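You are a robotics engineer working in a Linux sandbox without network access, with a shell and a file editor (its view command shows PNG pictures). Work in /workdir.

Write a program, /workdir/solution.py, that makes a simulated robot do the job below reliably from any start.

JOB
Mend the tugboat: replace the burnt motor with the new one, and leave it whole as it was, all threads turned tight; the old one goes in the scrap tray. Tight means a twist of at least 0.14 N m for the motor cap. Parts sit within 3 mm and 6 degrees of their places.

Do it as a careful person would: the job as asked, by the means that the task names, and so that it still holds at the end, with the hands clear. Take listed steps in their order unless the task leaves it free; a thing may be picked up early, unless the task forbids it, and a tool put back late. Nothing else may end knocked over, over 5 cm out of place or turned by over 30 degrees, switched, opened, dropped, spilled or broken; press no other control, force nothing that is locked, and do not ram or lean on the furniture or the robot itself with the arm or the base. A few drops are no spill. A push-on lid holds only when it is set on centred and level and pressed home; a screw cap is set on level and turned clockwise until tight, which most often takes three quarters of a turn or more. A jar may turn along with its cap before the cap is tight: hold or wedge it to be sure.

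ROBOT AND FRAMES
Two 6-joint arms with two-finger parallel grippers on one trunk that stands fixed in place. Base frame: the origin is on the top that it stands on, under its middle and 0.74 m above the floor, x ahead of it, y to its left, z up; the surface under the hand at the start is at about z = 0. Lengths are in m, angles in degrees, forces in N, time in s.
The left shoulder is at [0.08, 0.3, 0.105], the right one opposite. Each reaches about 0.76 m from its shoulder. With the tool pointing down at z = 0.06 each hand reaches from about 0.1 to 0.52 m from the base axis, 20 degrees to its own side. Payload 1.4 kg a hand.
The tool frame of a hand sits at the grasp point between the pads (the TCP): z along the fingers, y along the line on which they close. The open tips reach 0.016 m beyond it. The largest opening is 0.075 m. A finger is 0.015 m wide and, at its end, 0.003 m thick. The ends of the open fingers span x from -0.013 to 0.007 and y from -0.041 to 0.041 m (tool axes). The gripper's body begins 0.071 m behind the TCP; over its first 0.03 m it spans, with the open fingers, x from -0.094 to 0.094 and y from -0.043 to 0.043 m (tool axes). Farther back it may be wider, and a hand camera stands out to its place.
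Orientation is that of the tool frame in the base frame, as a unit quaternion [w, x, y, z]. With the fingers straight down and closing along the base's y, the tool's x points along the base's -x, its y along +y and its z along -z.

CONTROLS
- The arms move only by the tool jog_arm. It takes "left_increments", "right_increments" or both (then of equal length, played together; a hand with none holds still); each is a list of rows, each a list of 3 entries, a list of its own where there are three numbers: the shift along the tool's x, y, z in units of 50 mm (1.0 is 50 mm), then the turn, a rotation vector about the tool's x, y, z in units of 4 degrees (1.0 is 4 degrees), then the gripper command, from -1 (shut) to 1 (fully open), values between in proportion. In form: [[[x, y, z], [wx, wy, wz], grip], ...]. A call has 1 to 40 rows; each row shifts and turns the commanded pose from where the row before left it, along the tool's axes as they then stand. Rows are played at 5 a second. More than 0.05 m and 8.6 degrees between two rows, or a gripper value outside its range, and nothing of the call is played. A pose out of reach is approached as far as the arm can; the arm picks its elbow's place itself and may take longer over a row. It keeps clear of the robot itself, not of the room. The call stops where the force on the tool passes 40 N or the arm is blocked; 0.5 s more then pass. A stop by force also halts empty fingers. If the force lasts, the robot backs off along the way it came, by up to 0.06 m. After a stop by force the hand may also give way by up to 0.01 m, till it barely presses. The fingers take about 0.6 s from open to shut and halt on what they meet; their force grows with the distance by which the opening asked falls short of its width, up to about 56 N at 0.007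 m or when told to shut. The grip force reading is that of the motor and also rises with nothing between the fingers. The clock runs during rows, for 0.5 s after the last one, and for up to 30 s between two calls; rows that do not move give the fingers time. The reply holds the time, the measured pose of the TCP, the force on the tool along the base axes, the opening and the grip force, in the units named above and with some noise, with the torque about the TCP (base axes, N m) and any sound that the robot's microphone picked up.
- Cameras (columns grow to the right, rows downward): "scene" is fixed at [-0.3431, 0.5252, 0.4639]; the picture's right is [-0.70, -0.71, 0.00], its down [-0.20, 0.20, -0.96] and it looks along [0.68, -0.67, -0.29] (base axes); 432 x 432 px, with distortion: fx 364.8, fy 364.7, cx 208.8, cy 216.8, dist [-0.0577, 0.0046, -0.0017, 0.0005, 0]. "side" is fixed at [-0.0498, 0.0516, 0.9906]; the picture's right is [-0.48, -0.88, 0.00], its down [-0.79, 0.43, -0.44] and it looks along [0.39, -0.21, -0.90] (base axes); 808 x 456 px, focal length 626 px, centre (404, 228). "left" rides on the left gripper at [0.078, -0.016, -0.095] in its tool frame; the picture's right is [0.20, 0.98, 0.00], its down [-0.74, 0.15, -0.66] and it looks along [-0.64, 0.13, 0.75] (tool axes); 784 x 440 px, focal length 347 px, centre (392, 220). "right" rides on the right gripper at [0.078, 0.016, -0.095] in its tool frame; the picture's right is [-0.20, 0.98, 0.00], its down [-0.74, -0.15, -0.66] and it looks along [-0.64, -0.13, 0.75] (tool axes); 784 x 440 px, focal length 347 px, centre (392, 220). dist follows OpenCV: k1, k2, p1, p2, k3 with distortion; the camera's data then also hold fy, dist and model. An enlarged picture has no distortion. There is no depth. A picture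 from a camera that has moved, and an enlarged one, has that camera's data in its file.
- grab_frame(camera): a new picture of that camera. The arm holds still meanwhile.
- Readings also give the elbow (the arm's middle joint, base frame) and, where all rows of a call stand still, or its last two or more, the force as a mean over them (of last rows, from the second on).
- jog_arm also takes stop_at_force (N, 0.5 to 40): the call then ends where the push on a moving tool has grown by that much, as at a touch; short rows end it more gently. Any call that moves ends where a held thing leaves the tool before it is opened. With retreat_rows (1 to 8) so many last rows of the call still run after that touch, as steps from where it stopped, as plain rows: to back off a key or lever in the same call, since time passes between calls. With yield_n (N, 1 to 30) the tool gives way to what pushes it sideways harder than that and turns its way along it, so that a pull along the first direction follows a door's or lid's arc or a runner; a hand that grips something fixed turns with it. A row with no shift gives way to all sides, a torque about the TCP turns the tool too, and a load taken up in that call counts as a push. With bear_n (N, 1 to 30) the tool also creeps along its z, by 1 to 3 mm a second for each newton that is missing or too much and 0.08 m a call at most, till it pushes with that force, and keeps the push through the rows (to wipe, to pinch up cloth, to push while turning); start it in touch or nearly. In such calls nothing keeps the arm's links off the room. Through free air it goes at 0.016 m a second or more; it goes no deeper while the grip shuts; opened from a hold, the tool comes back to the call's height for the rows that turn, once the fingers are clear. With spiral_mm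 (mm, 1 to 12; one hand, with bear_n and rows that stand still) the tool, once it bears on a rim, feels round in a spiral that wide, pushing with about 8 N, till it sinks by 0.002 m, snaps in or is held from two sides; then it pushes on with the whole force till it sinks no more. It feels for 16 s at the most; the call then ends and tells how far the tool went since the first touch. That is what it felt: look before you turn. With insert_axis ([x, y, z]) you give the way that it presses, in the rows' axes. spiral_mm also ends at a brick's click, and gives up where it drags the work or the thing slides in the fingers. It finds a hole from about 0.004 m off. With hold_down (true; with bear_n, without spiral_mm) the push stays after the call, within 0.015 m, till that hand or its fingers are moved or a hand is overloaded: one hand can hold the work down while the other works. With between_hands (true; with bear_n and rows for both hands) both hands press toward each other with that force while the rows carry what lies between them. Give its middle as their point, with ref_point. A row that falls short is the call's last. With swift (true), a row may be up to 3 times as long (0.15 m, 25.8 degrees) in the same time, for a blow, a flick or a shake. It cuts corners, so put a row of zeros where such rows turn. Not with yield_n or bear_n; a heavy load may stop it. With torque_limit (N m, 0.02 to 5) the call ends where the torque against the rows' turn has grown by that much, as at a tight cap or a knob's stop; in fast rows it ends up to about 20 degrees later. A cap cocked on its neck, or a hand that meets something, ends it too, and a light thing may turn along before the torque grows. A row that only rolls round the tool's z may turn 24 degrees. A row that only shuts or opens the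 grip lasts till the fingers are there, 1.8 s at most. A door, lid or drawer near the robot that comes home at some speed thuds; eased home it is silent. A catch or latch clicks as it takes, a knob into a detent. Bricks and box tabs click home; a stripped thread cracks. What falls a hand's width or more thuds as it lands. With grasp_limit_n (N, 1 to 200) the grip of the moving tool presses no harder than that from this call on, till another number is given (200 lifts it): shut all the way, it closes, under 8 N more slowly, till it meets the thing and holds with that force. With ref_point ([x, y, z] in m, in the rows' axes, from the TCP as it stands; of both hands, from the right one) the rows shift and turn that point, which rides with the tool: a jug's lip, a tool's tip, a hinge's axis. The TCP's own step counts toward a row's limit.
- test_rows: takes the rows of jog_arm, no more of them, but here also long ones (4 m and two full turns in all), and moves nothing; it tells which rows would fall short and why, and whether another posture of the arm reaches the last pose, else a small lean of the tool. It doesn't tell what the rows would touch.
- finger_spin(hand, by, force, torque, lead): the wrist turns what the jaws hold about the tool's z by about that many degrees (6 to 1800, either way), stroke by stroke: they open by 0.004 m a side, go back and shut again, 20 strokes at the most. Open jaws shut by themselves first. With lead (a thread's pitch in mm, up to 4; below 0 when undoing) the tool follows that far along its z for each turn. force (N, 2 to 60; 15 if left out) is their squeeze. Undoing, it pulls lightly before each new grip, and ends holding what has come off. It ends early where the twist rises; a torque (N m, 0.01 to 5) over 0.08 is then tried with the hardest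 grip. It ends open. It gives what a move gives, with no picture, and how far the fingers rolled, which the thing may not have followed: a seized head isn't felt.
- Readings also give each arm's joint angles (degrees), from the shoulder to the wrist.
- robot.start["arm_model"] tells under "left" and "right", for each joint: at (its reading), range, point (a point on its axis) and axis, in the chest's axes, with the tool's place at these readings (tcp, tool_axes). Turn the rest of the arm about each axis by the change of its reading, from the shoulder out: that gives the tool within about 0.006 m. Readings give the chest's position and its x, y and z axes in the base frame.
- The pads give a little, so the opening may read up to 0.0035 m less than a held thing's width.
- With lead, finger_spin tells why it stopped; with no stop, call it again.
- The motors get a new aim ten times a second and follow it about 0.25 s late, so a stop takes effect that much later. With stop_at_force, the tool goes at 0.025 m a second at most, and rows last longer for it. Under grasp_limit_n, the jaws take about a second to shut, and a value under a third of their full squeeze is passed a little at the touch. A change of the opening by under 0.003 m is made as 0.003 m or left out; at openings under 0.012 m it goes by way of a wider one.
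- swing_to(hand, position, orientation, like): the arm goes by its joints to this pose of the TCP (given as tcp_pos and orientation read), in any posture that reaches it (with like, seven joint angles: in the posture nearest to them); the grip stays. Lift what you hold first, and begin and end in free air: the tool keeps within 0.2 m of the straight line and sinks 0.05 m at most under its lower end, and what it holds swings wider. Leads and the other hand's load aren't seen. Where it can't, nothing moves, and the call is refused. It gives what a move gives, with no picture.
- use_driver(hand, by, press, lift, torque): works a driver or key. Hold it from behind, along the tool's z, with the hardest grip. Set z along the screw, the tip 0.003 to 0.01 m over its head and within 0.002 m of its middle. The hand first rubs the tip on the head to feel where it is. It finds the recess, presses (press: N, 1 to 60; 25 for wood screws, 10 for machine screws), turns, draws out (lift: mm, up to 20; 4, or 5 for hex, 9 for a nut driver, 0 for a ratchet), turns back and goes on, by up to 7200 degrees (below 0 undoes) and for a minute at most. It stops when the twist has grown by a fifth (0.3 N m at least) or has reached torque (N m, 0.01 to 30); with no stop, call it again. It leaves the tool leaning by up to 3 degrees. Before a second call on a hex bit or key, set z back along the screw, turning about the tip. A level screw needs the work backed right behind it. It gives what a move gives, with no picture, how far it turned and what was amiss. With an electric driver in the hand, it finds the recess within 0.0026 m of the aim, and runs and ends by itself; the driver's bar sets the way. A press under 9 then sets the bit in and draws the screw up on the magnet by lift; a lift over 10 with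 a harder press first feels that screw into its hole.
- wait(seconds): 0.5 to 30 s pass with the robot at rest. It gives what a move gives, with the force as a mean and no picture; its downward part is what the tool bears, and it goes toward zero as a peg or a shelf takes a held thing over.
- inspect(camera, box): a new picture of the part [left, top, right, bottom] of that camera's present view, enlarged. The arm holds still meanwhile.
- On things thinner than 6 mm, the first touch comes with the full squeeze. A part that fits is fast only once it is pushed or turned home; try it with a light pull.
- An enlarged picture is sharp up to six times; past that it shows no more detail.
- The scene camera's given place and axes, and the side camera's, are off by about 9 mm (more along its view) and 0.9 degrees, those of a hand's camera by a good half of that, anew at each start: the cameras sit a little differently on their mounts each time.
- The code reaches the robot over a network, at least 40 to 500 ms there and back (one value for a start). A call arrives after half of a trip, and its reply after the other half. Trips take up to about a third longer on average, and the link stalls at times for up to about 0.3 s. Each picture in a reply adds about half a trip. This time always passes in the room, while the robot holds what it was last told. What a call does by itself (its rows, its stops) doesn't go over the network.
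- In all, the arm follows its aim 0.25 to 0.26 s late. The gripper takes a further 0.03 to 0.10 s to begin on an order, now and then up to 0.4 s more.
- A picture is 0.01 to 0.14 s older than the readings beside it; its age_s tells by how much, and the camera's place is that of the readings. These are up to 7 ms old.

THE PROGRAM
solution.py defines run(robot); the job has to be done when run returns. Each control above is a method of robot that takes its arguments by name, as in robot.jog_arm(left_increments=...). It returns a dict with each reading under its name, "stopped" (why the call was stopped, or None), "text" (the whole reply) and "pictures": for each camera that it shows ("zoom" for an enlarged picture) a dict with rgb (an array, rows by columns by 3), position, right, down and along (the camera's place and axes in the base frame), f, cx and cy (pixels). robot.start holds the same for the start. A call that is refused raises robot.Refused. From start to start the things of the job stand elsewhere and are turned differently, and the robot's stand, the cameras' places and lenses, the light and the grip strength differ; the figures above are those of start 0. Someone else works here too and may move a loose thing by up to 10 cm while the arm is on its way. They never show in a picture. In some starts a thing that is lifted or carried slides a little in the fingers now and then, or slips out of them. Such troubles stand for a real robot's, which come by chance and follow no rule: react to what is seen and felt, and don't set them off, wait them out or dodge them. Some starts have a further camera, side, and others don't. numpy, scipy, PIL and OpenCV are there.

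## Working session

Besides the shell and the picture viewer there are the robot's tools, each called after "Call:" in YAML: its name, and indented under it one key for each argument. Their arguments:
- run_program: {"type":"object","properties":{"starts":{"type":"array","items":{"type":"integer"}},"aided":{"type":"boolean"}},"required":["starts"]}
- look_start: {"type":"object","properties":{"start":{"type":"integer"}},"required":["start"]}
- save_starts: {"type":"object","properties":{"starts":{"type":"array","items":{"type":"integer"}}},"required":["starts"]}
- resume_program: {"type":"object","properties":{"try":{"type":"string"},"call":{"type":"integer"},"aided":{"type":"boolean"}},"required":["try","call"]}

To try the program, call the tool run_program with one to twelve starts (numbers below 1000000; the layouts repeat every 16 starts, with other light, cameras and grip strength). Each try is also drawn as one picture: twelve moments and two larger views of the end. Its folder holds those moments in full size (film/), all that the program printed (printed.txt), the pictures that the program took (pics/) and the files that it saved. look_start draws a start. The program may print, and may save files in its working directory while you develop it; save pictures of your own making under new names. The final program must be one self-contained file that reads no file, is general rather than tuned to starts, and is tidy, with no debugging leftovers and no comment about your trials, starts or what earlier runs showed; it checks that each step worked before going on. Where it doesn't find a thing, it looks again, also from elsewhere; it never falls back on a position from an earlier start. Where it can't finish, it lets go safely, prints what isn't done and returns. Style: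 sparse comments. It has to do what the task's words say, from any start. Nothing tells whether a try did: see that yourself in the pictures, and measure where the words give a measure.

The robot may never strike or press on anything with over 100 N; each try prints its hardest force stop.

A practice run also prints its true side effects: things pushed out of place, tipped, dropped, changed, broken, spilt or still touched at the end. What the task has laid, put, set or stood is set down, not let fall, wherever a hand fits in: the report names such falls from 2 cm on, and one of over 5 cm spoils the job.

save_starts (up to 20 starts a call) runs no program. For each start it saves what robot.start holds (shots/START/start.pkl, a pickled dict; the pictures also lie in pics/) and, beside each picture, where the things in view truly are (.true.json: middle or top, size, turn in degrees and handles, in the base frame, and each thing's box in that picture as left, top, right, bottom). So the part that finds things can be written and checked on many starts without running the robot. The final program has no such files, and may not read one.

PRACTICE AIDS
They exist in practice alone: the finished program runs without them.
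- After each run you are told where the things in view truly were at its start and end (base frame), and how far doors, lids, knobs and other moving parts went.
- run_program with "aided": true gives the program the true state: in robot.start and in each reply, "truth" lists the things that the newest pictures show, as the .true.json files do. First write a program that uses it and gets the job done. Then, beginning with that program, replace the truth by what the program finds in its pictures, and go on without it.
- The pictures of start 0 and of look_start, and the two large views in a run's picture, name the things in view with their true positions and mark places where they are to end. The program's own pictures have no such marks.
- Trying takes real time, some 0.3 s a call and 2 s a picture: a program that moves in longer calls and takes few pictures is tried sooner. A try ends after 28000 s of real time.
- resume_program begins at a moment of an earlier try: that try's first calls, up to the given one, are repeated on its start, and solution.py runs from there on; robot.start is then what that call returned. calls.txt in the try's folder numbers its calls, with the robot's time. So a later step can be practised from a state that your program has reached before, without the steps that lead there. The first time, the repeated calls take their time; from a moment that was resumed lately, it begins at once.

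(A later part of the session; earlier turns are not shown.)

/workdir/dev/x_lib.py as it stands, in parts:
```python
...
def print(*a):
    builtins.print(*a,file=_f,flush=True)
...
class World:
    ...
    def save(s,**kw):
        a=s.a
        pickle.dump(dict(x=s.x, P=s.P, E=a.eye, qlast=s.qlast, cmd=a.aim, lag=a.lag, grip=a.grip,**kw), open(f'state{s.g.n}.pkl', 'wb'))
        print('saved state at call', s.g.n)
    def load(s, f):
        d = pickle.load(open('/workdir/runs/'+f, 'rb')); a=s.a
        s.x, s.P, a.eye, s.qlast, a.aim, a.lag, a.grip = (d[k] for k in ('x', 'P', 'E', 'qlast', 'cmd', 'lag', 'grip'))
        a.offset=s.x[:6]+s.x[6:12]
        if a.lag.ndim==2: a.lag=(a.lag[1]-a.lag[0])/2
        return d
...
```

```bash
cd /workdir; cat src/c_vis.py src/d_model.py
```

```text
# Pictures

ANY = (np.nan,) * 3
OPPONENT = np.array([[0.33, 1.0, 0.5], [0.33, -1.0, 0.5], [0.33, 0.0, -1.0]], np.float32)


class Solid:
    """A convex body of one colour."""

    def __init__(self, corners, colour=ANY, edges=True):
        self.v, self.colour, self.edges = np.asarray(corners, float) / 1000, colour, edges
        faces = ConvexHull(self.v).equations
        self.planes = faces[np.unique(faces.round(5), axis=0, return_index=True)[1]]

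    def placed(self, T):
        normals = self.planes[:, :3] @ T[:3, :3].T
        return normals, self.planes[:, 3] - normals @ T[:3, 3]

    def depth(self, T, rays):
        """Depth at which each ray from the origin enters the body placed at T."""
        normals, offsets = self.placed(T)
        slope = rays @ normals.T
        t = -offsets / np.where(abs(slope) < 1e-12, 1e-12, slope)
        enter, leave = np.where(slope < 0, t, -np.inf).max(1), np.where(slope >= 0, t, np.inf).min(1)
        return np.where((enter < leave) & (enter > 0), enter, np.inf)


class View:
    """A picture, with the bodies (in the camera's frame) that may hide what is looked for."""

    def __init__(self, img, f, centre, blocks=()):
        self.img, self.f, self.c, self.blocks = img, f, centre, list(blocks)
        self.size = np.array(img.shape[1::-1])
        self.soft = cv2.GaussianBlur(img, (0, 0), 0.7)

    def shrunk(self, k):
        k = max(1, int(round(k)))
        img = cv2.resize(self.img, None, fx=1 / k, fy=1 / k, interpolation=cv2.INTER_AREA)
        return View(img, self.f / k, (self.c + 0.5) / k - 0.5, self.blocks)

    def pixels(self, P):
        return P[..., :2] / np.maximum(P[..., 2:], 1e-3) * self.f + self.c

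    def rays(self, uv):
        return np.concatenate([(uv - self.c) / self.f, np.ones(uv.shape[:-1] + (1,))], -1)

    def inside(self, uv, margin=3):
        return ((uv >= margin) & (uv < self.size - margin)).all(-1)

    def sample(self, uv, img=None):
        return cv2.remap(self.soft if img is None else img, uv.astype(np.float32), None, cv2.INTER_LINEAR,
                         borderMode=cv2.BORDER_REPLICATE)

    def hidden(self, margin):
        """Mask of the pixels within a margin of the blocking bodies."""
        mask = np.zeros(self.img.shape[:2], np.uint8)
        for solid, T in self.blocks:
            P = apply(T, solid.v)
            if P[:, 2].max() > 0:
                cv2.fillConvexPoly(mask, cv2.convexHull(np.clip(self.pixels(P), -1e5, 1e5).astype(np.int32)), 1)
        return cv2.dilate(mask, np.ones((2 * margin + 1,) * 2, np.uint8))


def step_score(inner, outer, step):
    """The share of an expected colour step that two colours show; any contrast counts for ANY."""
    seen, wanted = (inner - outer) @ OPPONENT, step @ OPPONENT
    size, contrast = norm(wanted, axis=-1), norm(seen, axis=-1)
    along = (seen * wanted).sum(-1) / size
    across = np.sqrt(np.maximum(contrast ** 2 - along ** 2, 0))
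    return np.where(np.isnan(size), 0.4 * np.tanh(contrast / 0.15), (along - 0.5 * across) / size)


class Outline:
    """Points on the visible silhouettes of a model, each with the colour step expected there."""

    def __init__(self, view, model, T, ground, spacing=4.0):
        found = [np.zeros((0, 6))]
        for k, solid in enumerate(model):
            P = apply(T, solid.v)
            if not solid.edges or P[:, 2].min() < 0.01:
                continue
            uv = view.pixels(P)
            a = cv2.convexHull(uv.astype(np.float32), returnPoints=False).ravel()
            b = np.roll(a, -1)
            side = uv[b] - uv[a]
            length = np.hypot(*side.T) + 1e-9
            ends = np.cumsum(length)
            n = int(np.clip(ends[-1] / spacing, 8, 400))
            at = (np.arange(n) + 0.5) * ends[-1] / n
            i = np.searchsorted(ends, at)
            f = 1 - (ends[i] - at) / length[i]
            f = f * P[a[i], 2] / (f * P[a[i], 2] + (1 - f) * P[b[i], 2])
            points = solid.v[a[i]] + f[:, None] * (solid.v[b[i]] - solid.v[a[i]])
            found.append(np.c_[points, side[i, 1] / length[i], -side[i, 0] / length[i], np.full(n, k)])
        found = np.concatenate(found)
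        found = found[view.inside(view.pixels(apply(T, found[:, :3])))]
        points, normals, owner = found[:, :3], found[:, 3:5], found[:, 5]
        P = apply(T, points)
        across = np.array([-0.4, -1.6, 0.4, 1.6])[:, None, None]
        rays = view.rays(view.pixels(P) + across * normals).reshape(-1, 3)
        scene = [(solid, T) for solid in model] + view.blocks
        depths = np.array([s.depth(at, rays) for s, at in scene] + [np.full(len(rays), 1e3)])
        hit, depth = depths.argmin(0).reshape(4, -1), depths.min(0).reshape(4, -1)
        colour = np.array([s.colour for s in model] + [ANY] * len(view.blocks) + [ground])[hit]
        step = colour[0] - colour[2]
        mixed = (abs(colour[::2] - colour[1::2]).sum(-1) > 0.05).any(0)
        ok = (hit[0] == owner) & (depth[2] > P[:, 2] - 0.0015) & ~mixed & ~(norm(step, axis=1) < 0.12)
        self.points, self.normals, self.step, self.owner = points[ok], normals[ok], step[ok], owner[ok]

    def match(self, view, T, reach):
        """The best edge along each normal, and how far it can be trusted."""
        uv = view.pixels(apply(T, self.points))
        k = np.arange(-reach - 2, reach + 2.01, 0.5)
        profile = view.sample(uv[:, None] + k[:, None] * self.normals[:, None])
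        score = step_score(profile[:, :-4], profile[:, 4:], self.step[:, None])
        before, at, after, k = score[:, :-2], score[:, 1:-1], score[:, 2:], k[3:-3]
        worth = np.where((at >= before) & (at > after), at, 0) * np.exp(-0.5 * (k / (reach + 0.5)) ** 2)
        best = np.arange(len(uv)), worth.argmax(1)
        a, b, c = before[best], at[best], after[best]
        away = k[best[1]] + np.clip(0.25 * (a - c) / np.minimum(a - 2 * b + c, -1e-9), -1, 1)
        level = max(np.percentile(b, 70), 0.15)
        trust = np.where((worth[best] > 0) & (b > 0.25 * level), np.minimum(b / level, 1), 0)
        return uv + away[:, None] * self.normals, trust

    def misfit(self, view, T, edges):
        P = apply(T, self.points)
        pull = np.c_[self.normals, -(self.normals * P[:, :2]).sum(1) / P[:, 2]] * view.f / P[:, 2:] @ T[:3, :3]
        return ((edges - view.pixels(P)) * self.normals).sum(1), np.c_[pull, np.cross(self.points, pull)]


class Fit:
    """The pose near a guess (camera frame) that lays a model's outline on the picture's edges."""

    def __init__(self, view, model, guess, spread, ground, start, reaches):
        prior = np.linalg.inv(spread)
        self.T, self.spread, self.share, self.count = start, spread, 0.0, 0
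        T = start
        for reach in reaches:
            outline = Outline(view, model, T, ground)
            if len(outline.points) < 12:
                return
            for _ in range(2):
                edges, trust = outline.match(view, T, reach)
                for _ in range(3):
                    miss, J = outline.misfit(view, T, edges)
                    w = trust / (1 + (miss / (0.4 * reach)) ** 2) ** 2 / max(1.0, 0.3 * reach) ** 2
                    H = J.T @ (J * w[:, None]) + prior
                    T = twist(T, np.linalg.solve(H, J.T @ (w * miss) - prior @ untwist(guess, T)))
        good = (trust > 0) & (abs(miss) < 1.0)
        self.T, self.spread, self.share, self.count = T, np.linalg.inv(H), good.mean(), good.sum()
        note(keep=(self, view, outline, good))


def slide(view, model, T, ground, reach):
    """Turns the line of sight by up to reach pixels onto the best edges; gives a score and the pose."""
    outline = Outline(view, model, T, ground, 6.0)
    if len(outline.points) < 10:
        return 0.0, T
    uv = view.pixels(apply(T, outline.points))
    blurred = cv2.GaussianBlur(view.img, (0, 0), 1.3)
    k = np.arange(-(reach // 2), reach // 2 + 1) * 2.0
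    moves = np.stack(np.meshgrid(k, k), -1).reshape(-1, 2)
    at, n = uv[:, None] + moves, 2 * outline.normals[:, None]
    score = step_score(view.sample(at - n, blurred), view.sample(at + n, blurred), outline.step[:, None])
    score = np.clip(score, 0, 0.35).sum(0) / (len(uv) + 5)
    a, b = view.rays(uv.mean(0)), view.rays(uv.mean(0) + moves[score.argmax()])
    return score.max(), pose(rotv(np.cross(a, b) / norm(a) / norm(b))) @ T


def warm_blobs(view):
    """Middles of the red and orange patches, the largest first."""
    r, g, b = np.moveaxis(view.soft, -1, 0)
    mask = (r - np.maximum(g, b) > 0.13 * (r + g + b) + 0.02) & (view.hidden(2) == 0)
    mask = cv2.morphologyEx(mask.astype(np.uint8), cv2.MORPH_OPEN, np.ones((5, 5), np.uint8))
    _, _, stats, middles = cv2.connectedComponentsWithStats(mask)
    return [middles[i] for i in np.argsort(-stats[:, 4]) if i and stats[i, 4] > 250]


def small_blobs(view, size):
    """Middles of the patches of about that many pixels that have edges all round, the clearest first."""
    img = np.sqrt(view.soft) @ OPPONENT
    free = 1 - view.hidden(3)[..., None]
    gx, gy = (cv2.Sobel(img, -1, *d) * free for d in ((1, 0), (0, 1)))
    xx, xy, yy = (cv2.GaussianBlur(p.sum(-1), (0, 0), 0.4 * size) for p in (gx * gx, gx * gy, gy * gy))
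    weakest = xx + yy - np.hypot(xx - yy, 2 * xy)
    top = cv2.dilate(weakest, np.ones((int(size),) * 2, np.uint8))
    rows, cols = np.nonzero((weakest == top) & (weakest > 2 * np.median(weakest[free[..., 0] > 0])))
    return list(np.c_[cols, rows][np.argsort(-weakest[rows, cols])].astype(float))


# Models

TAN, DARK, STEEL, RED = (0.78, 0.66, 0.44), (0.2, 0.2, 0.2), (0.7, 0.7, 0.72), (0.72, 0.17, 0.16)
WHITE, CREAM, LIGHT, GREY = (0.8, 0.78, 0.74), (0.75, 0.73, 0.68), (0.9, 0.88, 0.84), (0.55, 0.54, 0.5)
YELLOW, BRASS, ORANGE, BROWN = (0.75, 0.52, 0.06), (0.65, 0.5, 0.12), (0.75, 0.35, 0.1), (0.25, 0.17, 0.14)
MAT, BLUE, GLASS = (0.35, 0.45, 0.55), (0.1, 0.25, 0.65), (0.15, 0.3, 0.5)


def prism(outline, z0, z1):
    return [(x, y, z) for z in (z0, z1) for x, y in outline]


def box(x0, x1, y0, y1, z0, z1):
    return prism([(x0, y0), (x1, y0), (x1, y1), (x0, y1)], z0, z1)


def ring(r, z, x=0, y=0, n=32):
    return [(x + r * np.cos(a), y + r * np.sin(a), z) for a in np.arange(n) * 2 * np.pi / n]


def drum(r, z0, z1, x=0, y=0, n=32):
    return ring(r, z0, x, y, n) + ring(r, z1, x, y, n)


def boat_model():
    """The open boat in its cradle; the origin is on the table under the well, x points to the bow."""
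    half = [(-90.8, 15.7), (-85.2, 27.8), (-72, 35.4), (-30, 37.4), (20.2, 37.4), (52, 33.4), (77.5, 21.6), (95.3, 5.8)]
    deck = np.array([(x, -y) for x, y in half] + [(98.6, 0)] + half[::-1])
    out = (np.roll(deck, -1, 0) - deck) @ [[0, -1], [1, 0]]
    out /= norm(out, axis=1)[:, None]
    rail = deck + 2.85 * (out + np.roll(out, 1, 0)) / (1 + (out * np.roll(out, 1, 0)).sum(1))[:, None]
    parts = [Solid(box(-112.1, 112.1, -55.8, 55.8, 0, 9.9), STEEL),
             Solid(prism(deck, 43, 44), TAN), Solid(prism(rail, 40, 43.9), DARK),
             Solid(prism(rail * 0.97, 39, 40) + prism(rail * [0.8, 0.5], 14, 15), RED, False),
             Solid(drum(20.2, 44, 54.8), WHITE), Solid(drum(16.2, 64.4, 64.7), (1, 0.98, 0.94)),
             Solid(drum(12.55, 64.7, 64.72), GREY)]
    for s in (-1, 1):
        parts += [Solid(box(s * 29.5, s * 32, -20.4, 20.4, 44, 47.8), LIGHT),
                  Solid(box(-29.5, 29.5, s * 20.4, s * 22.9, 44, 47.8), LIGHT)]
        parts += [Solid(drum(3.7, 9.9, 11.6, x, s * 50.3, 12), DARK) for x in (-106.6, 106.6)]
        for x in (-56.3, 50.3):
            parts += [Solid(box(x - 6, x + 6, s * 32.1, s * 50.2, 45.5, 48.6), STEEL),
                      Solid(box(x - 6, x + 6, s * 42, s * 50.2, 9.9, 45.5), STEEL, False)]
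    for x in (-72.4, 76.5):
        parts += [Solid(drum(4.1, 52.1, 54.1, x, 0, 12), DARK), Solid(drum(3, 44, 52.1, x, 0, 8), DARK, False)]
    bulk = [box(-112, 112, -56, 56, 0, 11), prism(rail[::2], 0, 47), drum(21, 0, 55, n=8), drum(17, 0, 64.7, n=8)]
    bulk += [box(x - 6, x + 6, -50, 50, 0, 49) for x in (-56, 50)] + [box(x - 4, x + 4, -4, 4, 0, 54) for x in (-72, 76)]
    return parts, [Solid(b) for b in bulk]


def cabin_model():
    parts = [Solid(box(-37, 37, -27, 27, 45.4, 47.9), RED),
             Solid(box(-35.6, 35.6, -25.1, 25.1, 0, 45.4) + box(-35, 35, -25.7, 25.7, 0, 45.4), WHITE),
             Solid(ring(10.1, 47.9, -15.2) + ring(9.3, 66, -15.2), YELLOW), Solid(drum(9.35, 66, 72, -15.2), DARK)]
    parts += [Solid(box(35.5, 35.9, y - 5.95, y + 5.95, 27.4, 38.8), GLASS) for y in (-14.7, 0, 14.7)]
    return parts, [Solid(box(-37, 37, -27, 27, 0, 48)), Solid(drum(10.5, 48, 72, -15, n=8))]


def cap_model():
    parts = [Solid(drum(19.6, 0, 27.5) + ring(18.4, 29), BLUE)]
    return parts, [Solid(drum(20.5, 0, 29, n=8))]


def motor_model(can, end):
    """The origin is at the pinion's tip."""
    parts = [Solid(drum(2.8, 0.3, 7, n=12), can), Solid(ring(11.3, 7) + drum(12, 7.7, 28.6), can),
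             Solid(drum(12, 28.6, 32.9) + ring(11.3, 33.6), end), Solid(drum(4, 33.6, 35.2, n=16), BRASS)]
    return parts, [Solid(drum(12.5, 7, 35, n=8)), Solid(drum(3, 0, 7, n=4))]


def tray_model():
    parts = [Solid(box(-50, 50, -37, 37, 0, 22) + box(-47, 47, -40, 40, 0, 22), ORANGE)]
    return parts, parts


def leaflet_model(x0, x1):
    """A leaning sheet with its foot on the x axis, solid down to the table."""
    return Solid([(x, y, z) for x in (x0, x1) for y, z in ((0, 0), (185, 268), (200, 268), (200, 0))])


def hand_model(width, slack=0.0):
    tip = [(7, 0, 16), (7, 2.8, 16.5), (-4.2, 0, 16.4), (-4.2, 2, 15.4), (7.3, 0, -11.3), (7.3, 7.5, -11.3),
           (-45, 0, -32), (-45, 2, -34)]
    root = [(7.3, 0.5, -11.3), (7.3, 7.5, -11.3), (-45, 0.5, -33), (7.7, 22.5, -48), (7.7, 0.5, -48),
            (-60, 1, -48), (-60, 8, -48)]
    parts = [Solid(box(-100, 9, -70, 70, -90, -58), DARK, False)]
    for s in (-1, 1):
        for shape in (tip, root, box(-62, 8, 0, 23, -64, -48)):
            corners = [(x, s * (width * 500 + 0.16 + y + (slack if y > 1 else -slack)), z + slack) for x, y, z in shape]
            parts.append(Solid(corners, DARK, shape in (tip, root)))
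    return parts


def hand_balls(width, eye):
    """Balls (x, y, z, radius) that stand for the hand and its camera."""
    finger = [(7, 3, 16, 0), (-5, 2, 16, 0), (7, 5, 2, 0), (-20, 2, 0, 1), (7, 8, -12, 1), (-32, 2, -14, 2),
              (-45, 3, -27, 3), (7, 15, -30, 2), (-20, 8, -30, 2), (7, 23, -48, 3), (-25, 15, -48, 3), (-60, 8, -40, 3)]
    balls = [(x, s * (width * 500 + y), z, r) for x, y, z, r in finger for s in (-1, 1)]
    balls += [(x, y, z, 4) for x, z in ((-96, -50), (-75, -47), (-45, -62), (-20, -62), (6, -62), (6, -90), (-96, -72))
              for y in (-43, -21, 0, 21, 43)]
    balls += [(-46, 0, -110, 33), (-46, 0, -140, 33), (-44, 0, -170, 42), (25, 0, -118, 18), (55, 0, -118, 18)]
    return np.r_[np.array(balls) / 1000, [[*apply(eye, [0, 0, -0.014]), 0.023]]]


TRUNK = [((0, 0, 0), (0, 0, 0.015), 0.056), ((0, 0, 0), (0, 0, 0.1), 0.042), ((0, 0, 0.1), (-0.12, 0, 0.55), 0.03)]
```

```bash
cd /workdir; cat src/e_things.py src/f_sight.py; cat dev/mk.sh dev/x_lib.py dev/dbg.py dev/sh.py
```

```text
# Things

SPINS = pose(rz(np.arange(0, 360, 15)))
UPRIGHT = np.eye(4)[None]


def lying(length, radius):
    return SPINS @ pose(ry(-90), [length / 2, 0, radius])


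def leaning(leans, point, pad):
    """Tool poses that put a point of the pads on a point of a thing, leaning about the closing line."""
    return pose(ry(leans) @ DOWN, point) @ shift(*np.negative(pad))


class Thing:
    """Something that rests on the table, sits in the boat or rides in a hand."""
    warm, ground, round = True, ANY, False

    def __init__(self, name, shape, grain, rests):
        self.name, (self.model, self.bulk), self.grain, self.rests = name, shape, grain, rests
        self.corners = np.concatenate([solid.v for solid in self.bulk])
        self.middle = (self.corners.min(0) + self.corners.max(0)) / 2
        self.radius = norm(self.corners - self.middle, axis=1).max()
        self.on = self.local = self.last = None

    @property
    def T(self):
        return self.local if self.on is None else self.on.T @ self.local

    @property
    def place(self):
        return apply(self.T, self.middle)

    def put(self, T, on=None):
        self.on, self.local = on, T if on is None else inv(on.T) @ T

    def lose(self):
        self.last, self.on, self.local = self.place, None, None


class Part(Thing):
    """A thing that the hand takes. Over its seat in the boat it clears the rim at the height rim,
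    and everything else at the height rise."""

    def alike(self, poses):
        """All poses in which it looks as in these."""
        return (poses[:, None] @ SPINS).reshape(-1, 4, 4) if self.round else poses


class Cabin(Part):
    width, opening, force, seat, rim, rise = 0.0525, 0.075, 35, shift(z=0.044), 0.004, 0.053

    def __init__(self):
        super().__init__('cabin', cabin_model(), 0.0006, SPINS)
        grasps = leaning(np.arange(-20, 31, 10), [0, 0, 0.0466], [-0.009, 0, -0.005])
        self.grasps = np.r_[grasps, pose(rz(180)) @ grasps]


class Cap(Part):
    width, opening, force, seat, rim, rise = 0.038, 0.06, 25, shift(z=0.056), 0.0087, 0.034
    warm, round = False, True
    PITCH, TURNS = 0.002, 3

    def __init__(self):
        super().__init__('cap', cap_model(), 0.0005, np.r_[UPRIGHT, lying(0.029, 0.0196)])
        self.grasps = leaning(np.array([-20, -10, 0, 10, 20, 30, 45]), [0, 0, 0.018], [0, 0, 0.005])


class Motor(Part):
    width, opening, force, seat, rim, rise = 0.0228, 0.04, 25, shift(z=0.0454), 0.0123, 0.033
    warm, round = False, True

    def __init__(self, name, can, end):
        super().__init__(name, motor_model(can, end), 0.0004, np.r_[UPRIGHT, lying(0.0352, 0.012)])
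        leans = np.array([-45, -30, -15, 0, 15, 30, 45, 52, 60, 75, 90, 105, 120])
        leans = np.r_[leans, -leans[leans > 50]]
        grasps = leaning(leans, [0, 0, 0], [0.0015, 0, 0.011])
        lowest = apply(grasps, [[0.007, 0, 0.016], [-0.005, 0, 0.016]])[..., 2].min(-1)
        self.grasps = shift(z=np.where(abs(leans) <= 60, 0.0218 - lowest, 0.021)) @ grasps


# Seeing

class Sight:
    """Where the things are. One Kalman filter holds the doubt about each arm's lasting and passing
    joint offsets, about the boat's pose and about the loose thing that is being looked at."""
    DRIFT = 0.3

    def __init__(self, robot):
        self.robot = robot
        self.arms = [Arm(robot, 'right'), Arm(robot, 'left')]
        self.boat = Thing('boat', boat_model(), 0.001, SPINS)
        self.boat.ground = MAT
        self.tray = Thing('tray', tray_model(), 0.001, SPINS[:12])
        self.cabin, self.cap = Cabin(), Cap()
        self.old, self.new = Motor('burnt motor', (0.35, 0.2, 0.12), BROWN), Motor('new motor', ANY, CREAM)
        self.things = [self.boat, self.tray, self.cabin, self.cap, self.old, self.new]
        self.doubt = np.diag(([2.0 ** 2] * 6 + [self.DRIFT ** 2] * 6) * 2 + [0.0] * 12)
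        self.leaflets, self.bare = [], None

    def bodies(self, *but):
        return [(s, t.T) for t in self.things if t not in but and t.local is not None for s in t.bulk] + self.leaflets

    def picture(self, arm, thing=None, T=None):
        """A picture from the hand, enlarged round a small thing (at its pose or at T)."""
        half = 392
        if thing not in (None, self.boat):
            P = apply(inv(arm.camera) @ (thing.T if T is None else T), thing.middle)
            half = float(np.clip(347 * (1.9 * thing.radius + 0.02) / max(P[2], 0.05), 66, 392))
        if half > 250:
            reply = self.robot.grab_frame(camera=arm.side)
        else:
            size = np.array([half, half * 440 / 784])
            middle = np.clip(P[:2] / P[2] * 347 + [392, 220], size, [784, 440] - size)
            reply = self.robot.inspect(camera=arm.side, box=np.r_[middle - size, middle + size].tolist())
        picture = next(iter(reply['pictures'].values()))
        self.wander(arm)
        view = View(np.float32(picture['rgb']) * arm.gain, picture['f'], np.array([picture['cx'], picture['cy']]) - 0.5)
        return self.blocked(view, arm, thing)

    def blocked(self, view, arm, *but):
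        view.blocks = [(s, inv(arm.eye)) for s in hand_model(arm.width, 1.0)]
        view.blocks += [(s, inv(arm.camera) @ T) for s, T in self.bodies(*but)]
        return view

    def wander(self, arm):
        """The passing offsets fade as the posture changes."""
        kept = np.exp(-norm((arm.q - arm.looked_from) * [1, 1, 1, 1, 1, 0.3]) / 40)
        i = 12 * self.arms.index(arm) + np.arange(6, 12)
        self.doubt[i] *= kept
        self.doubt[:, i] *= kept
        self.doubt[i, i] += self.DRIFT ** 2 * (1 - kept ** 2) + 0.1 ** 2
        arm.drift, arm.looked_from = arm.drift * kept, arm.q

    def calibrate(self, arm, views):
        """Finds the camera's mount from the open fingers, and its exposure from the brightest things."""
        img = np.max([view.img for view in views], 0)
        gain = np.float32(0.85 / np.percentile(views[-1].img, 90, axis=(0, 1)))
        view = View(img * gain, views[-1].f, views[-1].c)
        spread = np.diag([0.005 ** 2] * 3 + [0.006 ** 2] * 3)
        fit = Fit(view, hand_model(arm.width), inv(arm.eye), spread, (0.7, 0.7, 0.7), inv(arm.eye), (20, 16, 12, 8, 5, 3, 2))
        note('eye', arm.side, fit.share, fit.count, untwist(inv(arm.eye), fit.T) * 1e3)
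        if fit.share < 0.5:
            return False
        arm.eye, arm.gain = inv(fit.T), arm.gain * gain
        return True

    @staticmethod
    def refine(view, thing, guess, spread):
        """Fits a thing's model, from coarse to fine, searching as far as the spread calls for."""
        scale = view.f / max(apply(guess, thing.middle)[2], 0.05)
        coarse, start = view.shrunk(scale * thing.grain), guess
        J = jacobian(lambda x: twist(guess, x) @ shift(*thing.middle), 6)[:3]
        reach = min(2.2 * np.sqrt(np.linalg.eigvalsh(J @ spread @ J.T)[-1]), 0.04) * scale * coarse.f / view.f
        if reach > 5:
            start = slide(coarse, thing.model, guess, thing.ground, min(reach, 44))[1]
        fit = Fit(coarse, thing.model, guess, spread, thing.ground, start, (6, 4, 3))
        return Fit(view.shrunk(scale * thing.grain / 2), thing.model, guess, spread, thing.ground, fit.T, (4, 3, 2))

    def sight(self, arm, view, thing, T, loose=0.0):
        """Fits a thing that rests within about loose of T. The fit's accept() makes it known."""
        first, slot = 12 * self.arms.index(arm), 24 if thing is self.boat else 30
        doubt, mine = self.doubt.copy(), slice(slot, slot + 6)
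        if loose:
            level = 1e-4 if thing is self.boat else 0.001
            doubt[mine] = doubt[:, mine] = 0
            doubt[mine, mine] = np.diag(np.square([loose, loose, level, 8 * level, 8 * level, min(25 * loose, 0.2)]))
        q = arm.q + arm.bias + arm.drift
        pick = np.zeros((12, 36))
        pick[:6, first:first + 12], pick[6:, mine] = np.tile(np.eye(6), 2), np.eye(6)

        def moved(x):
            return pose(rotv(x[9:]) @ T[:3, :3], T[:3, 3] + x[6:9])

        def seen(x):
            return inv(arm.chain.fk(q + x[:6]) @ arm.eye) @ moved(x)

        def accept():
            gain, x = doubt @ J.T @ np.linalg.inv(spread), np.zeros(36)
            for _ in range(3):
                x += gain @ untwist(seen(pick @ x), fit.T)
            note('see', thing.name, round(fit.share, 2), fit.count, (untwist(seen(np.zeros(12)), fit.T) * 1e3).round(1))
            self.doubt = doubt - gain @ (spread - fit.spread) @ gain.T
            self.doubt = (self.doubt + self.doubt.T) / 2
            for other, (bias, drift) in zip(self.arms, x[:24].reshape(2, 2, 6)):
                other.bias, other.drift = other.bias + bias, other.drift + drift
            if thing is not self.boat:
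                self.boat.local = pose(rotv(x[27:30]) @ self.boat.T[:3, :3], self.boat.T[:3, 3] + x[24:27])
            thing.put(moved(pick @ x))

        J = jacobian(seen, 12) @ pick
        spread = J @ doubt @ J.T
        fit = self.refine(view, thing, seen(np.zeros(12)), spread)
        fit.accept = accept
        return fit

    def see(self, arm, thing, loose=0.0, view=None):
        """Looks at a resting thing where it is thought to be; tells whether it is there."""
        view = self.blocked(view, arm, thing) if view else self.picture(arm, thing)
        fit = self.sight(arm, view, thing, thing.T, loose)
        if fit.share < 0.55 or fit.count < 50:
            note('unseen', thing.name, round(fit.share, 2), fit.count)
            return False
        fit.accept()
        arm.sighted |= thing is self.boat
        return True

    def measure(self, arm, part, view=None):
        """Measures how a part sits in the hand or in the boat; tells whether that worked."""
        view = self.blocked(view, arm, part) if view else self.picture(arm, part)
        held = part.on is arm
        pivot = arm.T if held else part.T
        sigma = [0.003, 0.0006, 0.003, 0.015, 0.1, 0.015] if held else [0.0007, 0.0007, 0.004, 0.02, 0.02, 0.01]
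        J = jacobian(lambda x: twist(pivot, x) @ inv(pivot) @ part.T, 6) * sigma
        fit = self.refine(view, part, inv(arm.camera) @ part.T, J @ J.T)
        note('measure', part.name, round(fit.share, 2), fit.count, (untwist(pivot, arm.camera @ fit.T @ inv(part.T) @ pivot) * 1e3).round(1))
        if fit.share < 0.55 or fit.count < 30:
            return False
        part.put(arm.camera @ fit.T, part.on)
        return True

    def guesses(self, arm, view, thing, mark):
        """Poses of a thing on the table that match patches of a picture, the likeliest first."""
        camera, found = arm.camera, []
        size = 0.024 * view.f / camera[2, 3]
        for uv in warm_blobs(view) if thing.warm else small_blobs(view, size):
            ray = camera[:3, :3] @ view.rays(uv)
            marks = apply(thing.rests, mark)
            places = camera[:3, 3] + ray * (marks[:, 2:] - camera[2, 3]) / min(ray[2], -0.2)
            if self.likely(places[0]) and len(found) < 12:
                poses = pose(p=places - marks) @ thing.rests
                tries = [slide(view, thing.model, inv(camera) @ T, thing.ground, 0.7 * size) for T in poses]
                found.append(max((score, i, uv, T) for i, (score, T) in enumerate(tries)))
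        found.sort(key=lambda f: -f[0])
        note('guesses', thing.name, [(round(f[0], 2), f[1], f[2].round()) for f in found[:5]])
        return [uv for _, _, uv, _ in found]

    def likely(self, place):
        near = self.boat.local is None or norm(place[:2] - self.boat.T[:2, 3]) < 0.42
        return near and 0.06 < norm(place[:2]) < 0.65
cat ../src/a_geo.py ../src/b_arm.py ../src/c_vis.py ../src/d_model.py x_lib.py $1 > ../solution.py

import pickle, time, builtins, traceback
np.set_printoptions(precision=2,suppress=True,linewidth=200)
_f=open('out.txt','w')
def print(*a):
    builtins.print(*a,file=_f,flush=True)
class Spy:
    def __init__(s, robot):
        s.robot=robot; s.start=dict(robot.start); s.Refused=robot.Refused; s.log=[]; s.n=0; s.last=robot.start; s.tag=''; s.verbose=True
        if 'arm_model' not in s.start: s.start['arm_model']=pickle.load(open('/workdir/shots/1/start.pkl','rb'))['arm_model']
    def __getattr__(s,name):
        def call(**kw):
            t=time.time(); r=getattr(s.robot,name)(**kw); s.n+=1
            if 'left_tcp_pos' in r: s.last=r
            d={k:v for k,v in r.items() if k!='pictures'}
            d['pictures']={c:{k:v for k,v in p.items() if k!='rgb'} for c,p in (r.get('pictures') or {}).items()}
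            s.log.append(dict(n=s.n,name=name,tag=s.tag,kw=kw,r=d,real=time.time()-t))
            if 'left_tcp_pos' in r and s.verbose:
                h='left' if 'left_increments' in kw or kw.get('hand')=='left' else 'right'
                extra=[l for l in r['text'].split('\n') if not l.startswith(('left_','right_','chest','time','right joints','left joints'))]
                print(s.n,s.tag,h[0],'t',r['time'],'p',np.array(r[h+'_tcp_pos'])*1e3,'F',np.array(r[h+'_ft_force']),'M',np.array(r[h+'_wrist_torque']),'w',r[h+'_gripper_width'],r[h+'_grip_force'],' | '.join(extra)[:260])
            return r
        return call
    def dump(s): pickle.dump(s.log,open('log.pkl','wb'))
    def truth(s,*names):
        print('truth',[(t['name'],t.get('centre'),t.get('yaw'),t.get('tilt'),t.get('foot_top_z')) for t in s.log[-1]['r'].get('truth',[]) if any(n in t['name'] for n in names)])
class World:
    def __init__(s, g, a, boat):
        s.g = g; s.a=a
        s.x = np.zeros(15); s.x[12:] = boat
        s.P = np.diag([2.0**2] * 6 + [0.3**2] * 6 + [0.01**2, 0.01**2, 3.0**2])
        s.qlast = None
    def B(s, x=None):
        x = s.x if x is None else x
        return pose(rz(x[14]), [x[12], x[13], 0])
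    def tool(s, x):
        return s.a.chain.fk(s.a.q + x[:6] + x[6:12])
    def view(s, box=None):
        a=s.a
        r = s.g.grab_frame(camera=a.side) if box is None else s.g.inspect(camera=a.side, box=[float(b) for b in box])
        s.g.log[-1]['state'] = dict(x=s.x.copy(), E=a.eye, q=a.q.copy(),cam=a.tool@a.eye,B=s.B(),width=a.width)
        v = View(list(r['pictures'].values())[0])
        v.solids = [(x, inv(a.eye)) for x in fingers(a.width, 1.0) + [PALM]]
        return v
    def zoom(s,p,half=140):
        a=s.a; P=apply(inv(a.tool@a.eye),p); u=P[:2]/P[2]*347+[392,220]; hy=half*440/784
        u=np.clip(u,[half,hy],[784-half,440-hy]); return s.view([u[0]-half,u[1]-hy,u[0]+half,u[1]+hy])
    def look(s, model, others=(), first=False):
        v = s.view(); a=s.a
        pred = lambda x: inv(s.tool(x) @ a.eye) @ s.B(x)
        if s.qlast is not None:
            rho = np.exp(-np.linalg.norm((a.q - s.qlast) * [1, 1, 1, 1, 1, 0.3]) / 40)
            F = np.diag([1] * 6 + [rho] * 6 + [1] * 3)
            s.x = F @ s.x; s.P = F @ s.P @ F + np.diag([0] * 6 + [0.09 * (1 - rho**2) + 0.1**2] * 6 + [0] * 3)
        s.qlast = a.q.copy()
        T0 = pred(s.x)
        v.solids = v.solids + list(others)
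        f = Fit(v, model, T0, [0.02] * 3 + [0.08] * 3, start=slide(v, model, T0) if first else None, reaches=(14, 10, 6, 3, 2) if first else (10, 6, 3, 2))
        before = a.tool
        if f.share > 0.4:
            x0 = s.x.copy()
            for _ in range(3):
                r = untwist(f.T, pred(s.x))
                J = np.array([(untwist(f.T, pred(s.x + 1e-4 * e)) - r) / 1e-4 for e in np.eye(15)]).T
                Pi = np.linalg.inv(s.P); H = J.T @ f.info @ J
                s.x = s.x - np.linalg.solve(H + Pi, J.T @ f.info @ r + Pi @ (s.x - x0))
            s.P = np.linalg.inv(H + Pi)
        a.offset=s.x[:6]+s.x[6:12]; now=a.tool
        print('look', round(f.share, 2), f.count, 'innov', ((now[:3, 3] - before[:3, 3]) * 1e3).round(1), 'tool in boat', ((inv(s.B()) @ now)[:3, 3] * 1e3).round(1), 'z axis',np.degrees(now[:2,2]))
        return v, f
    def save(s,**kw):
        a=s.a
        pickle.dump(dict(x=s.x, P=s.P, E=a.eye, qlast=s.qlast, cmd=a.aim, lag=a.lag, grip=a.grip,**kw), open(f'state{s.g.n}.pkl', 'wb'))
        print('saved state at call', s.g.n)
    def load(s, f):
        d = pickle.load(open('/workdir/runs/'+f, 'rb')); a=s.a
        s.x, s.P, a.eye, s.qlast, a.aim, a.lag, a.grip = (d[k] for k in ('x', 'P', 'E', 'qlast', 'cmd', 'lag', 'grip'))
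        a.offset=s.x[:6]+s.x[6:12]
        if a.lag.ndim==2: a.lag=(a.lag[1]-a.lag[0])/2
        return d
    def goto(s,T,**kw):
        a=s.a; q=a.joints(T); assert a.chain.room(q)>0,q
        n=int(abs(q-a.q).max()/6)+2
        return a.follow(np.linspace(a.q,q,n)[1:],free=True,**kw)
def run(robot):
    g=Spy(robot)
    try: main(g)
    except Exception: print(traceback.format_exc())
    g.dump()
def shrink(v,k):
    s=View.__new__(View); s.__dict__=dict(v.__dict__); s.img=cv2.resize(v.img,None,fx=1/k,fy=1/k,interpolation=cv2.INTER_AREA); s.h,s.w=s.img.shape[:2]
    s.soft=cv2.GaussianBlur(s.img,(0,0),0.7); s.f=v.f/k; s.c=(v.c+0.5)/k-0.5; return s
def locate(w,model,M,spread,mid=0.0176,half=90,reach=30,free=True):
    a=w.a; v=w.zoom((M@shift(z=mid))[:3,3],half); cam=a.tool@a.eye; T0=inv(cam)@M; s=shrink(v,4)
    f=Fit(s,model,T0,spread,start=slide(s,model,T0,reach=reach,ground=ANY) if reach else None,ground=ANY,spacing=3,reaches=(6,4,3,2))
    f=Fit(shrink(v,2),model,T0,spread,start=f.T,ground=ANY,spacing=4,reaches=(3,2,2))
    print('locate',round(f.share,2),f.count,untwist(T0,f.T)*1e3); return cam@f.T
import json,pickle,glob,os
for _n in sorted(glob.glob('/workdir/src/[a-y]_*.py')): exec(compile(open(_n).read(),_n,'exec'))
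from PIL import Image
def load_run(d):
    d=d if os.path.isdir(d) else '/workdir/runs/'+d
    log=pickle.load(open(d+'/log.pkl','rb'))
    files=sorted((f for f in glob.glob(d+'/pics/*.png') if not os.path.basename(f).startswith('000')),key=lambda f:int(os.path.basename(f).split('_')[0]))
    n=sum(len(l['r']['pictures']) for l in log); files=files[-n:]
    out=[];last=None;k=0
    for l in log:
        if 'left_tcp_pos' in l['r']: last=l['r']
        for c,p in l['r']['pictures'].items():
            p=dict(p); p['rgb']=np.array(Image.open(files[k]).convert('RGB')); p['file']=files[k]; k+=1
            out.append((l,last,p))
    return log,out
def draw(view,fits,scale=1,gain=True):
    a=view.img/np.percentile(view.img,99)
    o=(np.clip(a,0,1)**0.8*255).astype('uint8')
    o=cv2.resize(o,None,fx=scale,fy=scale,interpolation=cv2.INTER_CUBIC)
    for f in fits:
        if not hasattr(f,'edge'): continue
        uv=view.pixels(apply(f.T,f.edge.p))
        for p,g in zip(uv,f.good):
            cv2.circle(o,tuple(((p+0.5)*scale*16-8).astype(int)),16,(0,255,0) if g else (255,0,255),-1,cv2.LINE_AA,4)
    return o
def wire(o,view,scene,scale=1,col=(0,255,255)):
    for s,T in scene:
        P=apply(T,s.v)
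        if P[:,2].min()<0.001: continue
        hull=cv2.convexHull(((view.pixels(P)+0.5)*scale-0.5).astype('f4'))
        cv2.polylines(o,[(hull*16).astype('i4')],True,col,1,cv2.LINE_AA,4)
def sheet(ims,cols,out='/tmp/a.png'):
    h=max(i.shape[0] for i in ims);w=max(i.shape[1] for i in ims)
    M=np.zeros((h*((len(ims)+cols-1)//cols),w*cols,3),'uint8')
    for k,i in enumerate(ims): M[h*(k//cols):h*(k//cols)+i.shape[0],w*(k%cols):w*(k%cols)+i.shape[1]]=i
    Image.fromarray(M).save(out)
np.set_printoptions(precision=2,suppress=True,linewidth=160)
import sys
exec(open('/workdir/dev/dbg.py').read())
cols=int(sys.argv[1]);sc=float(sys.argv[2]);ims=[]
for f in sys.argv[3:]:
    a=np.array(Image.open(f).convert('RGB'))/255.
    a=(np.clip(a/np.percentile(a,99.5),0,1)**0.85*255).astype('uint8')
    ims.append(cv2.resize(a,None,fx=sc,fy=sc,interpolation=cv2.INTER_AREA))
sheet(ims,cols)
```

```bash
cd /workdir; ls runs | tail -40; ls runs/029_start0 runs/029_start0/pics; cat runs/029_start7/out.txt | head -40; cat solution.py | tail -40; ls shots/0 shots/0/pics
```

```text
002_start1
004_start1
005_start1
006_start9
007_start1
008_start1
008_start14
008_start17
009_start1
010_start1
011_start1
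012_start1
013_start1
014_start1
015_start1
016_start1
017_start1
018_start1
019_start1
020_start1
021_start1
022_start1
023_start1
024_start1
025_start1
026_start1
027_start1
028_start1
029_start0
029_start2
029_start20
029_start26
029_start7
029_start8
runs/029_start0:
calls.txt
film
film.png
log.pkl
out.txt
pics
printed.txt
solution.py

runs/029_start0/pics:
000_left.json
000_left.png
000_right.json
000_right.png
000_scene.json
000_scene.png
000_side.json
000_side.png
002_right.json
002_right.png
005_left.json
005_left.png
008_right.json
008_right.png
010_right.json
010_right.png
013_left.json
013_left.png
015_left.json
015_left.png
right [  0. -30. 105.  82.  90.   0.] [-0.05 -0.93  0.11 -2.19 -0.14  0.45]
left [  0. -30. 105.  82.  90.   0.] [-0.29 -0.76 -0.06  0.17  0.02 -0.76]
right [  6. -20. 104.  81.  46. 106.] [-0.01  1.02 -0.24  2.52  0.33 -0.75]
right [-18. -32. 111.  81.  48. 100.] [-0.02 -0.86  0.98 -1.67 -0.19  0.22]
left [  -6.  -20.  104.   81.  134. -106.] [ 0.52  1.13 -0.02  0.25 -0.28  1.34]
left [  18.  -32.  111.   81.  132. -100.] [ 0.5  -0.2  -0.38 -0.7   0.4   0.48]
        print('saved state at call', s.g.n)
    def load(s, f):
        d = pickle.load(open('/workdir/runs/'+f, 'rb')); a=s.a
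        s.x, s.P, a.eye, s.qlast, a.aim, a.lag, a.grip = (d[k] for k in ('x', 'P', 'E', 'qlast', 'cmd', 'lag', 'grip'))
        a.offset=s.x[:6]+s.x[6:12]
        if a.lag.ndim==2: a.lag=(a.lag[1]-a.lag[0])/2
        return d
    def goto(s,T,**kw):
        a=s.a; q=a.joints(T); assert a.chain.room(q)>0,q
        n=int(abs(q-a.q).max()/6)+2
        return a.follow(np.linspace(a.q,q,n)[1:],free=True,**kw)
def run(robot):
    g=Spy(robot)
    try: main(g)
    except Exception: print(traceback.format_exc())
    g.dump()
def shrink(v,k):
    s=View.__new__(View); s.__dict__=dict(v.__dict__); s.img=cv2.resize(v.img,None,fx=1/k,fy=1/k,interpolation=cv2.INTER_AREA); s.h,s.w=s.img.shape[:2]
    s.soft=cv2.GaussianBlur(s.img,(0,0),0.7); s.f=v.f/k; s.c=(v.c+0.5)/k-0.5; return s
def locate(w,model,M,spread,mid=0.0176,half=90,reach=30,free=True):
    a=w.a; v=w.zoom((M@shift(z=mid))[:3,3],half); cam=a.tool@a.eye; T0=inv(cam)@M; s=shrink(v,4)
    f=Fit(s,model,T0,spread,start=slide(s,model,T0,reach=reach,ground=ANY) if reach else None,ground=ANY,spacing=3,reaches=(6,4,3,2))
    f=Fit(shrink(v,2),model,T0,spread,start=f.T,ground=ANY,spacing=4,reaches=(3,2,2))
    print('locate',round(f.share,2),f.count,untwist(T0,f.T)*1e3); return cam@f.T
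def main(g):
    g.verbose=False
    arms=[Arm(g,s) for s in('right','left')]
    def go(a,q):
        q=np.array(q,float)
        if a.side=='left': q=q*[-1,1,1,1,-1,-1]+[0,0,0,0,180,0]
        a.follow(np.linspace(a.q,q,int(abs(q-a.q).max()/7)+2)[1:],free=True); print(a.side,q,a.q-q)
    def look(a):
        w=World(g,a,[0,0,0]); w.view()
        for t in g.log[-1]['r'].get('truth',[]):
            if t['name']=='new motor' and 'box' in t:
                b=t['box']; u=np.clip([(b[0]+b[2])/2,(b[1]+b[3])/2],[66,37],[784-66,440-37]); w.view([u[0]-66,u[1]-37,u[0]+66,u[1]+37]); break
    for a in arms: go(a,[0,-30,105,82,90,0]); World(g,a,[0,0,0]).view()
    for a in arms:
        go(a,[6,-20,104,81,46,106]); look(a)
        go(a,[-18,-32,111,81,48,100]); look(a)
shots/0:
pics
start.pkl

shots/0/pics:
000_left.json
000_left.png
000_left.true.json
000_right.json
000_right.png
000_right.true.json
000_scene.json
000_scene.png
000_scene.true.json
000_side.json
000_side.png
000_side.true.json
```

```bash
cd /workdir; cat > /tmp/m.py <<'E'
import sys,cv2,numpy as np
from PIL import Image
cols=int(sys.argv[1]);sc=float(sys.argv[2]);ims=[]
for f in sys.argv[3:]:
    a=np.array(Image.open(f).convert('RGB'))/255.
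    a=(np.clip(a/np.percentile(a,99.5),0,1)**0.85*255).astype('uint8')
    ims.append(cv2.resize(a,None,fx=sc,fy=sc,interpolation=cv2.INTER_AREA))
h=max(i.shape[0] for i in ims);w=max(i.shape[1] for i in ims)
M=np.zeros((h*((len(ims)+cols-1)//cols),w*cols,3),'uint8')
for k,i in enumerate(ims): M[h*(k//cols):h*(k//cols)+i.shape[0],w*(k%cols):w*(k%cols)+i.shape[1]]=i
Image.fromarray(M).save('/tmp/a.png')
E
cp /tmp/m.py dev/sh.py; python3 dev/sh.py 2 0.9 $(ls runs/029_start7/pics/*.png | grep -v 000_ | sort -V)
```

```text
(no output)
```

View /tmp/a.png

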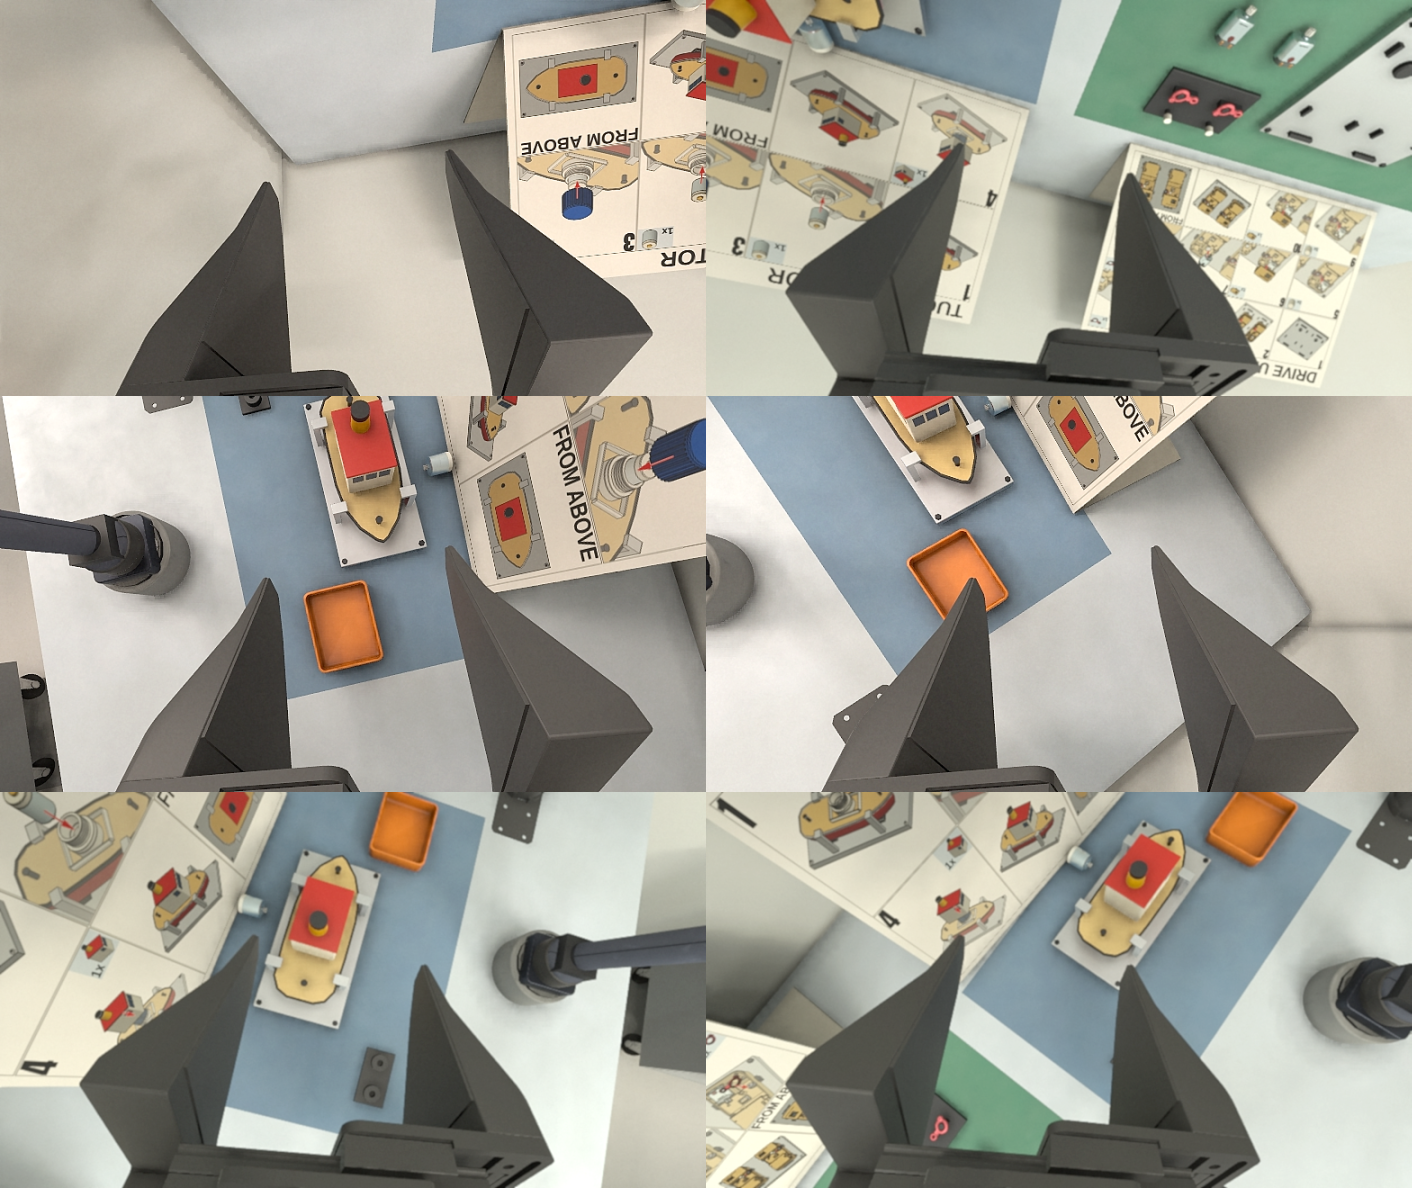

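```bash
cd /workdir; python3 dev/sh.py 2 1.0 shots/0/pics/000_scene.png shots/0/pics/000_side.png shots/7/pics/000_scene.png shots/2/pics/000_scene.png; python3 -c "
import json
for t in json.load(open('shots/0/pics/000_scene.true.json')): print(t)
" | cut -c1-400; ls shots/*/pics/000_side.png | wc -l
```

```text
time_s
things
32
```

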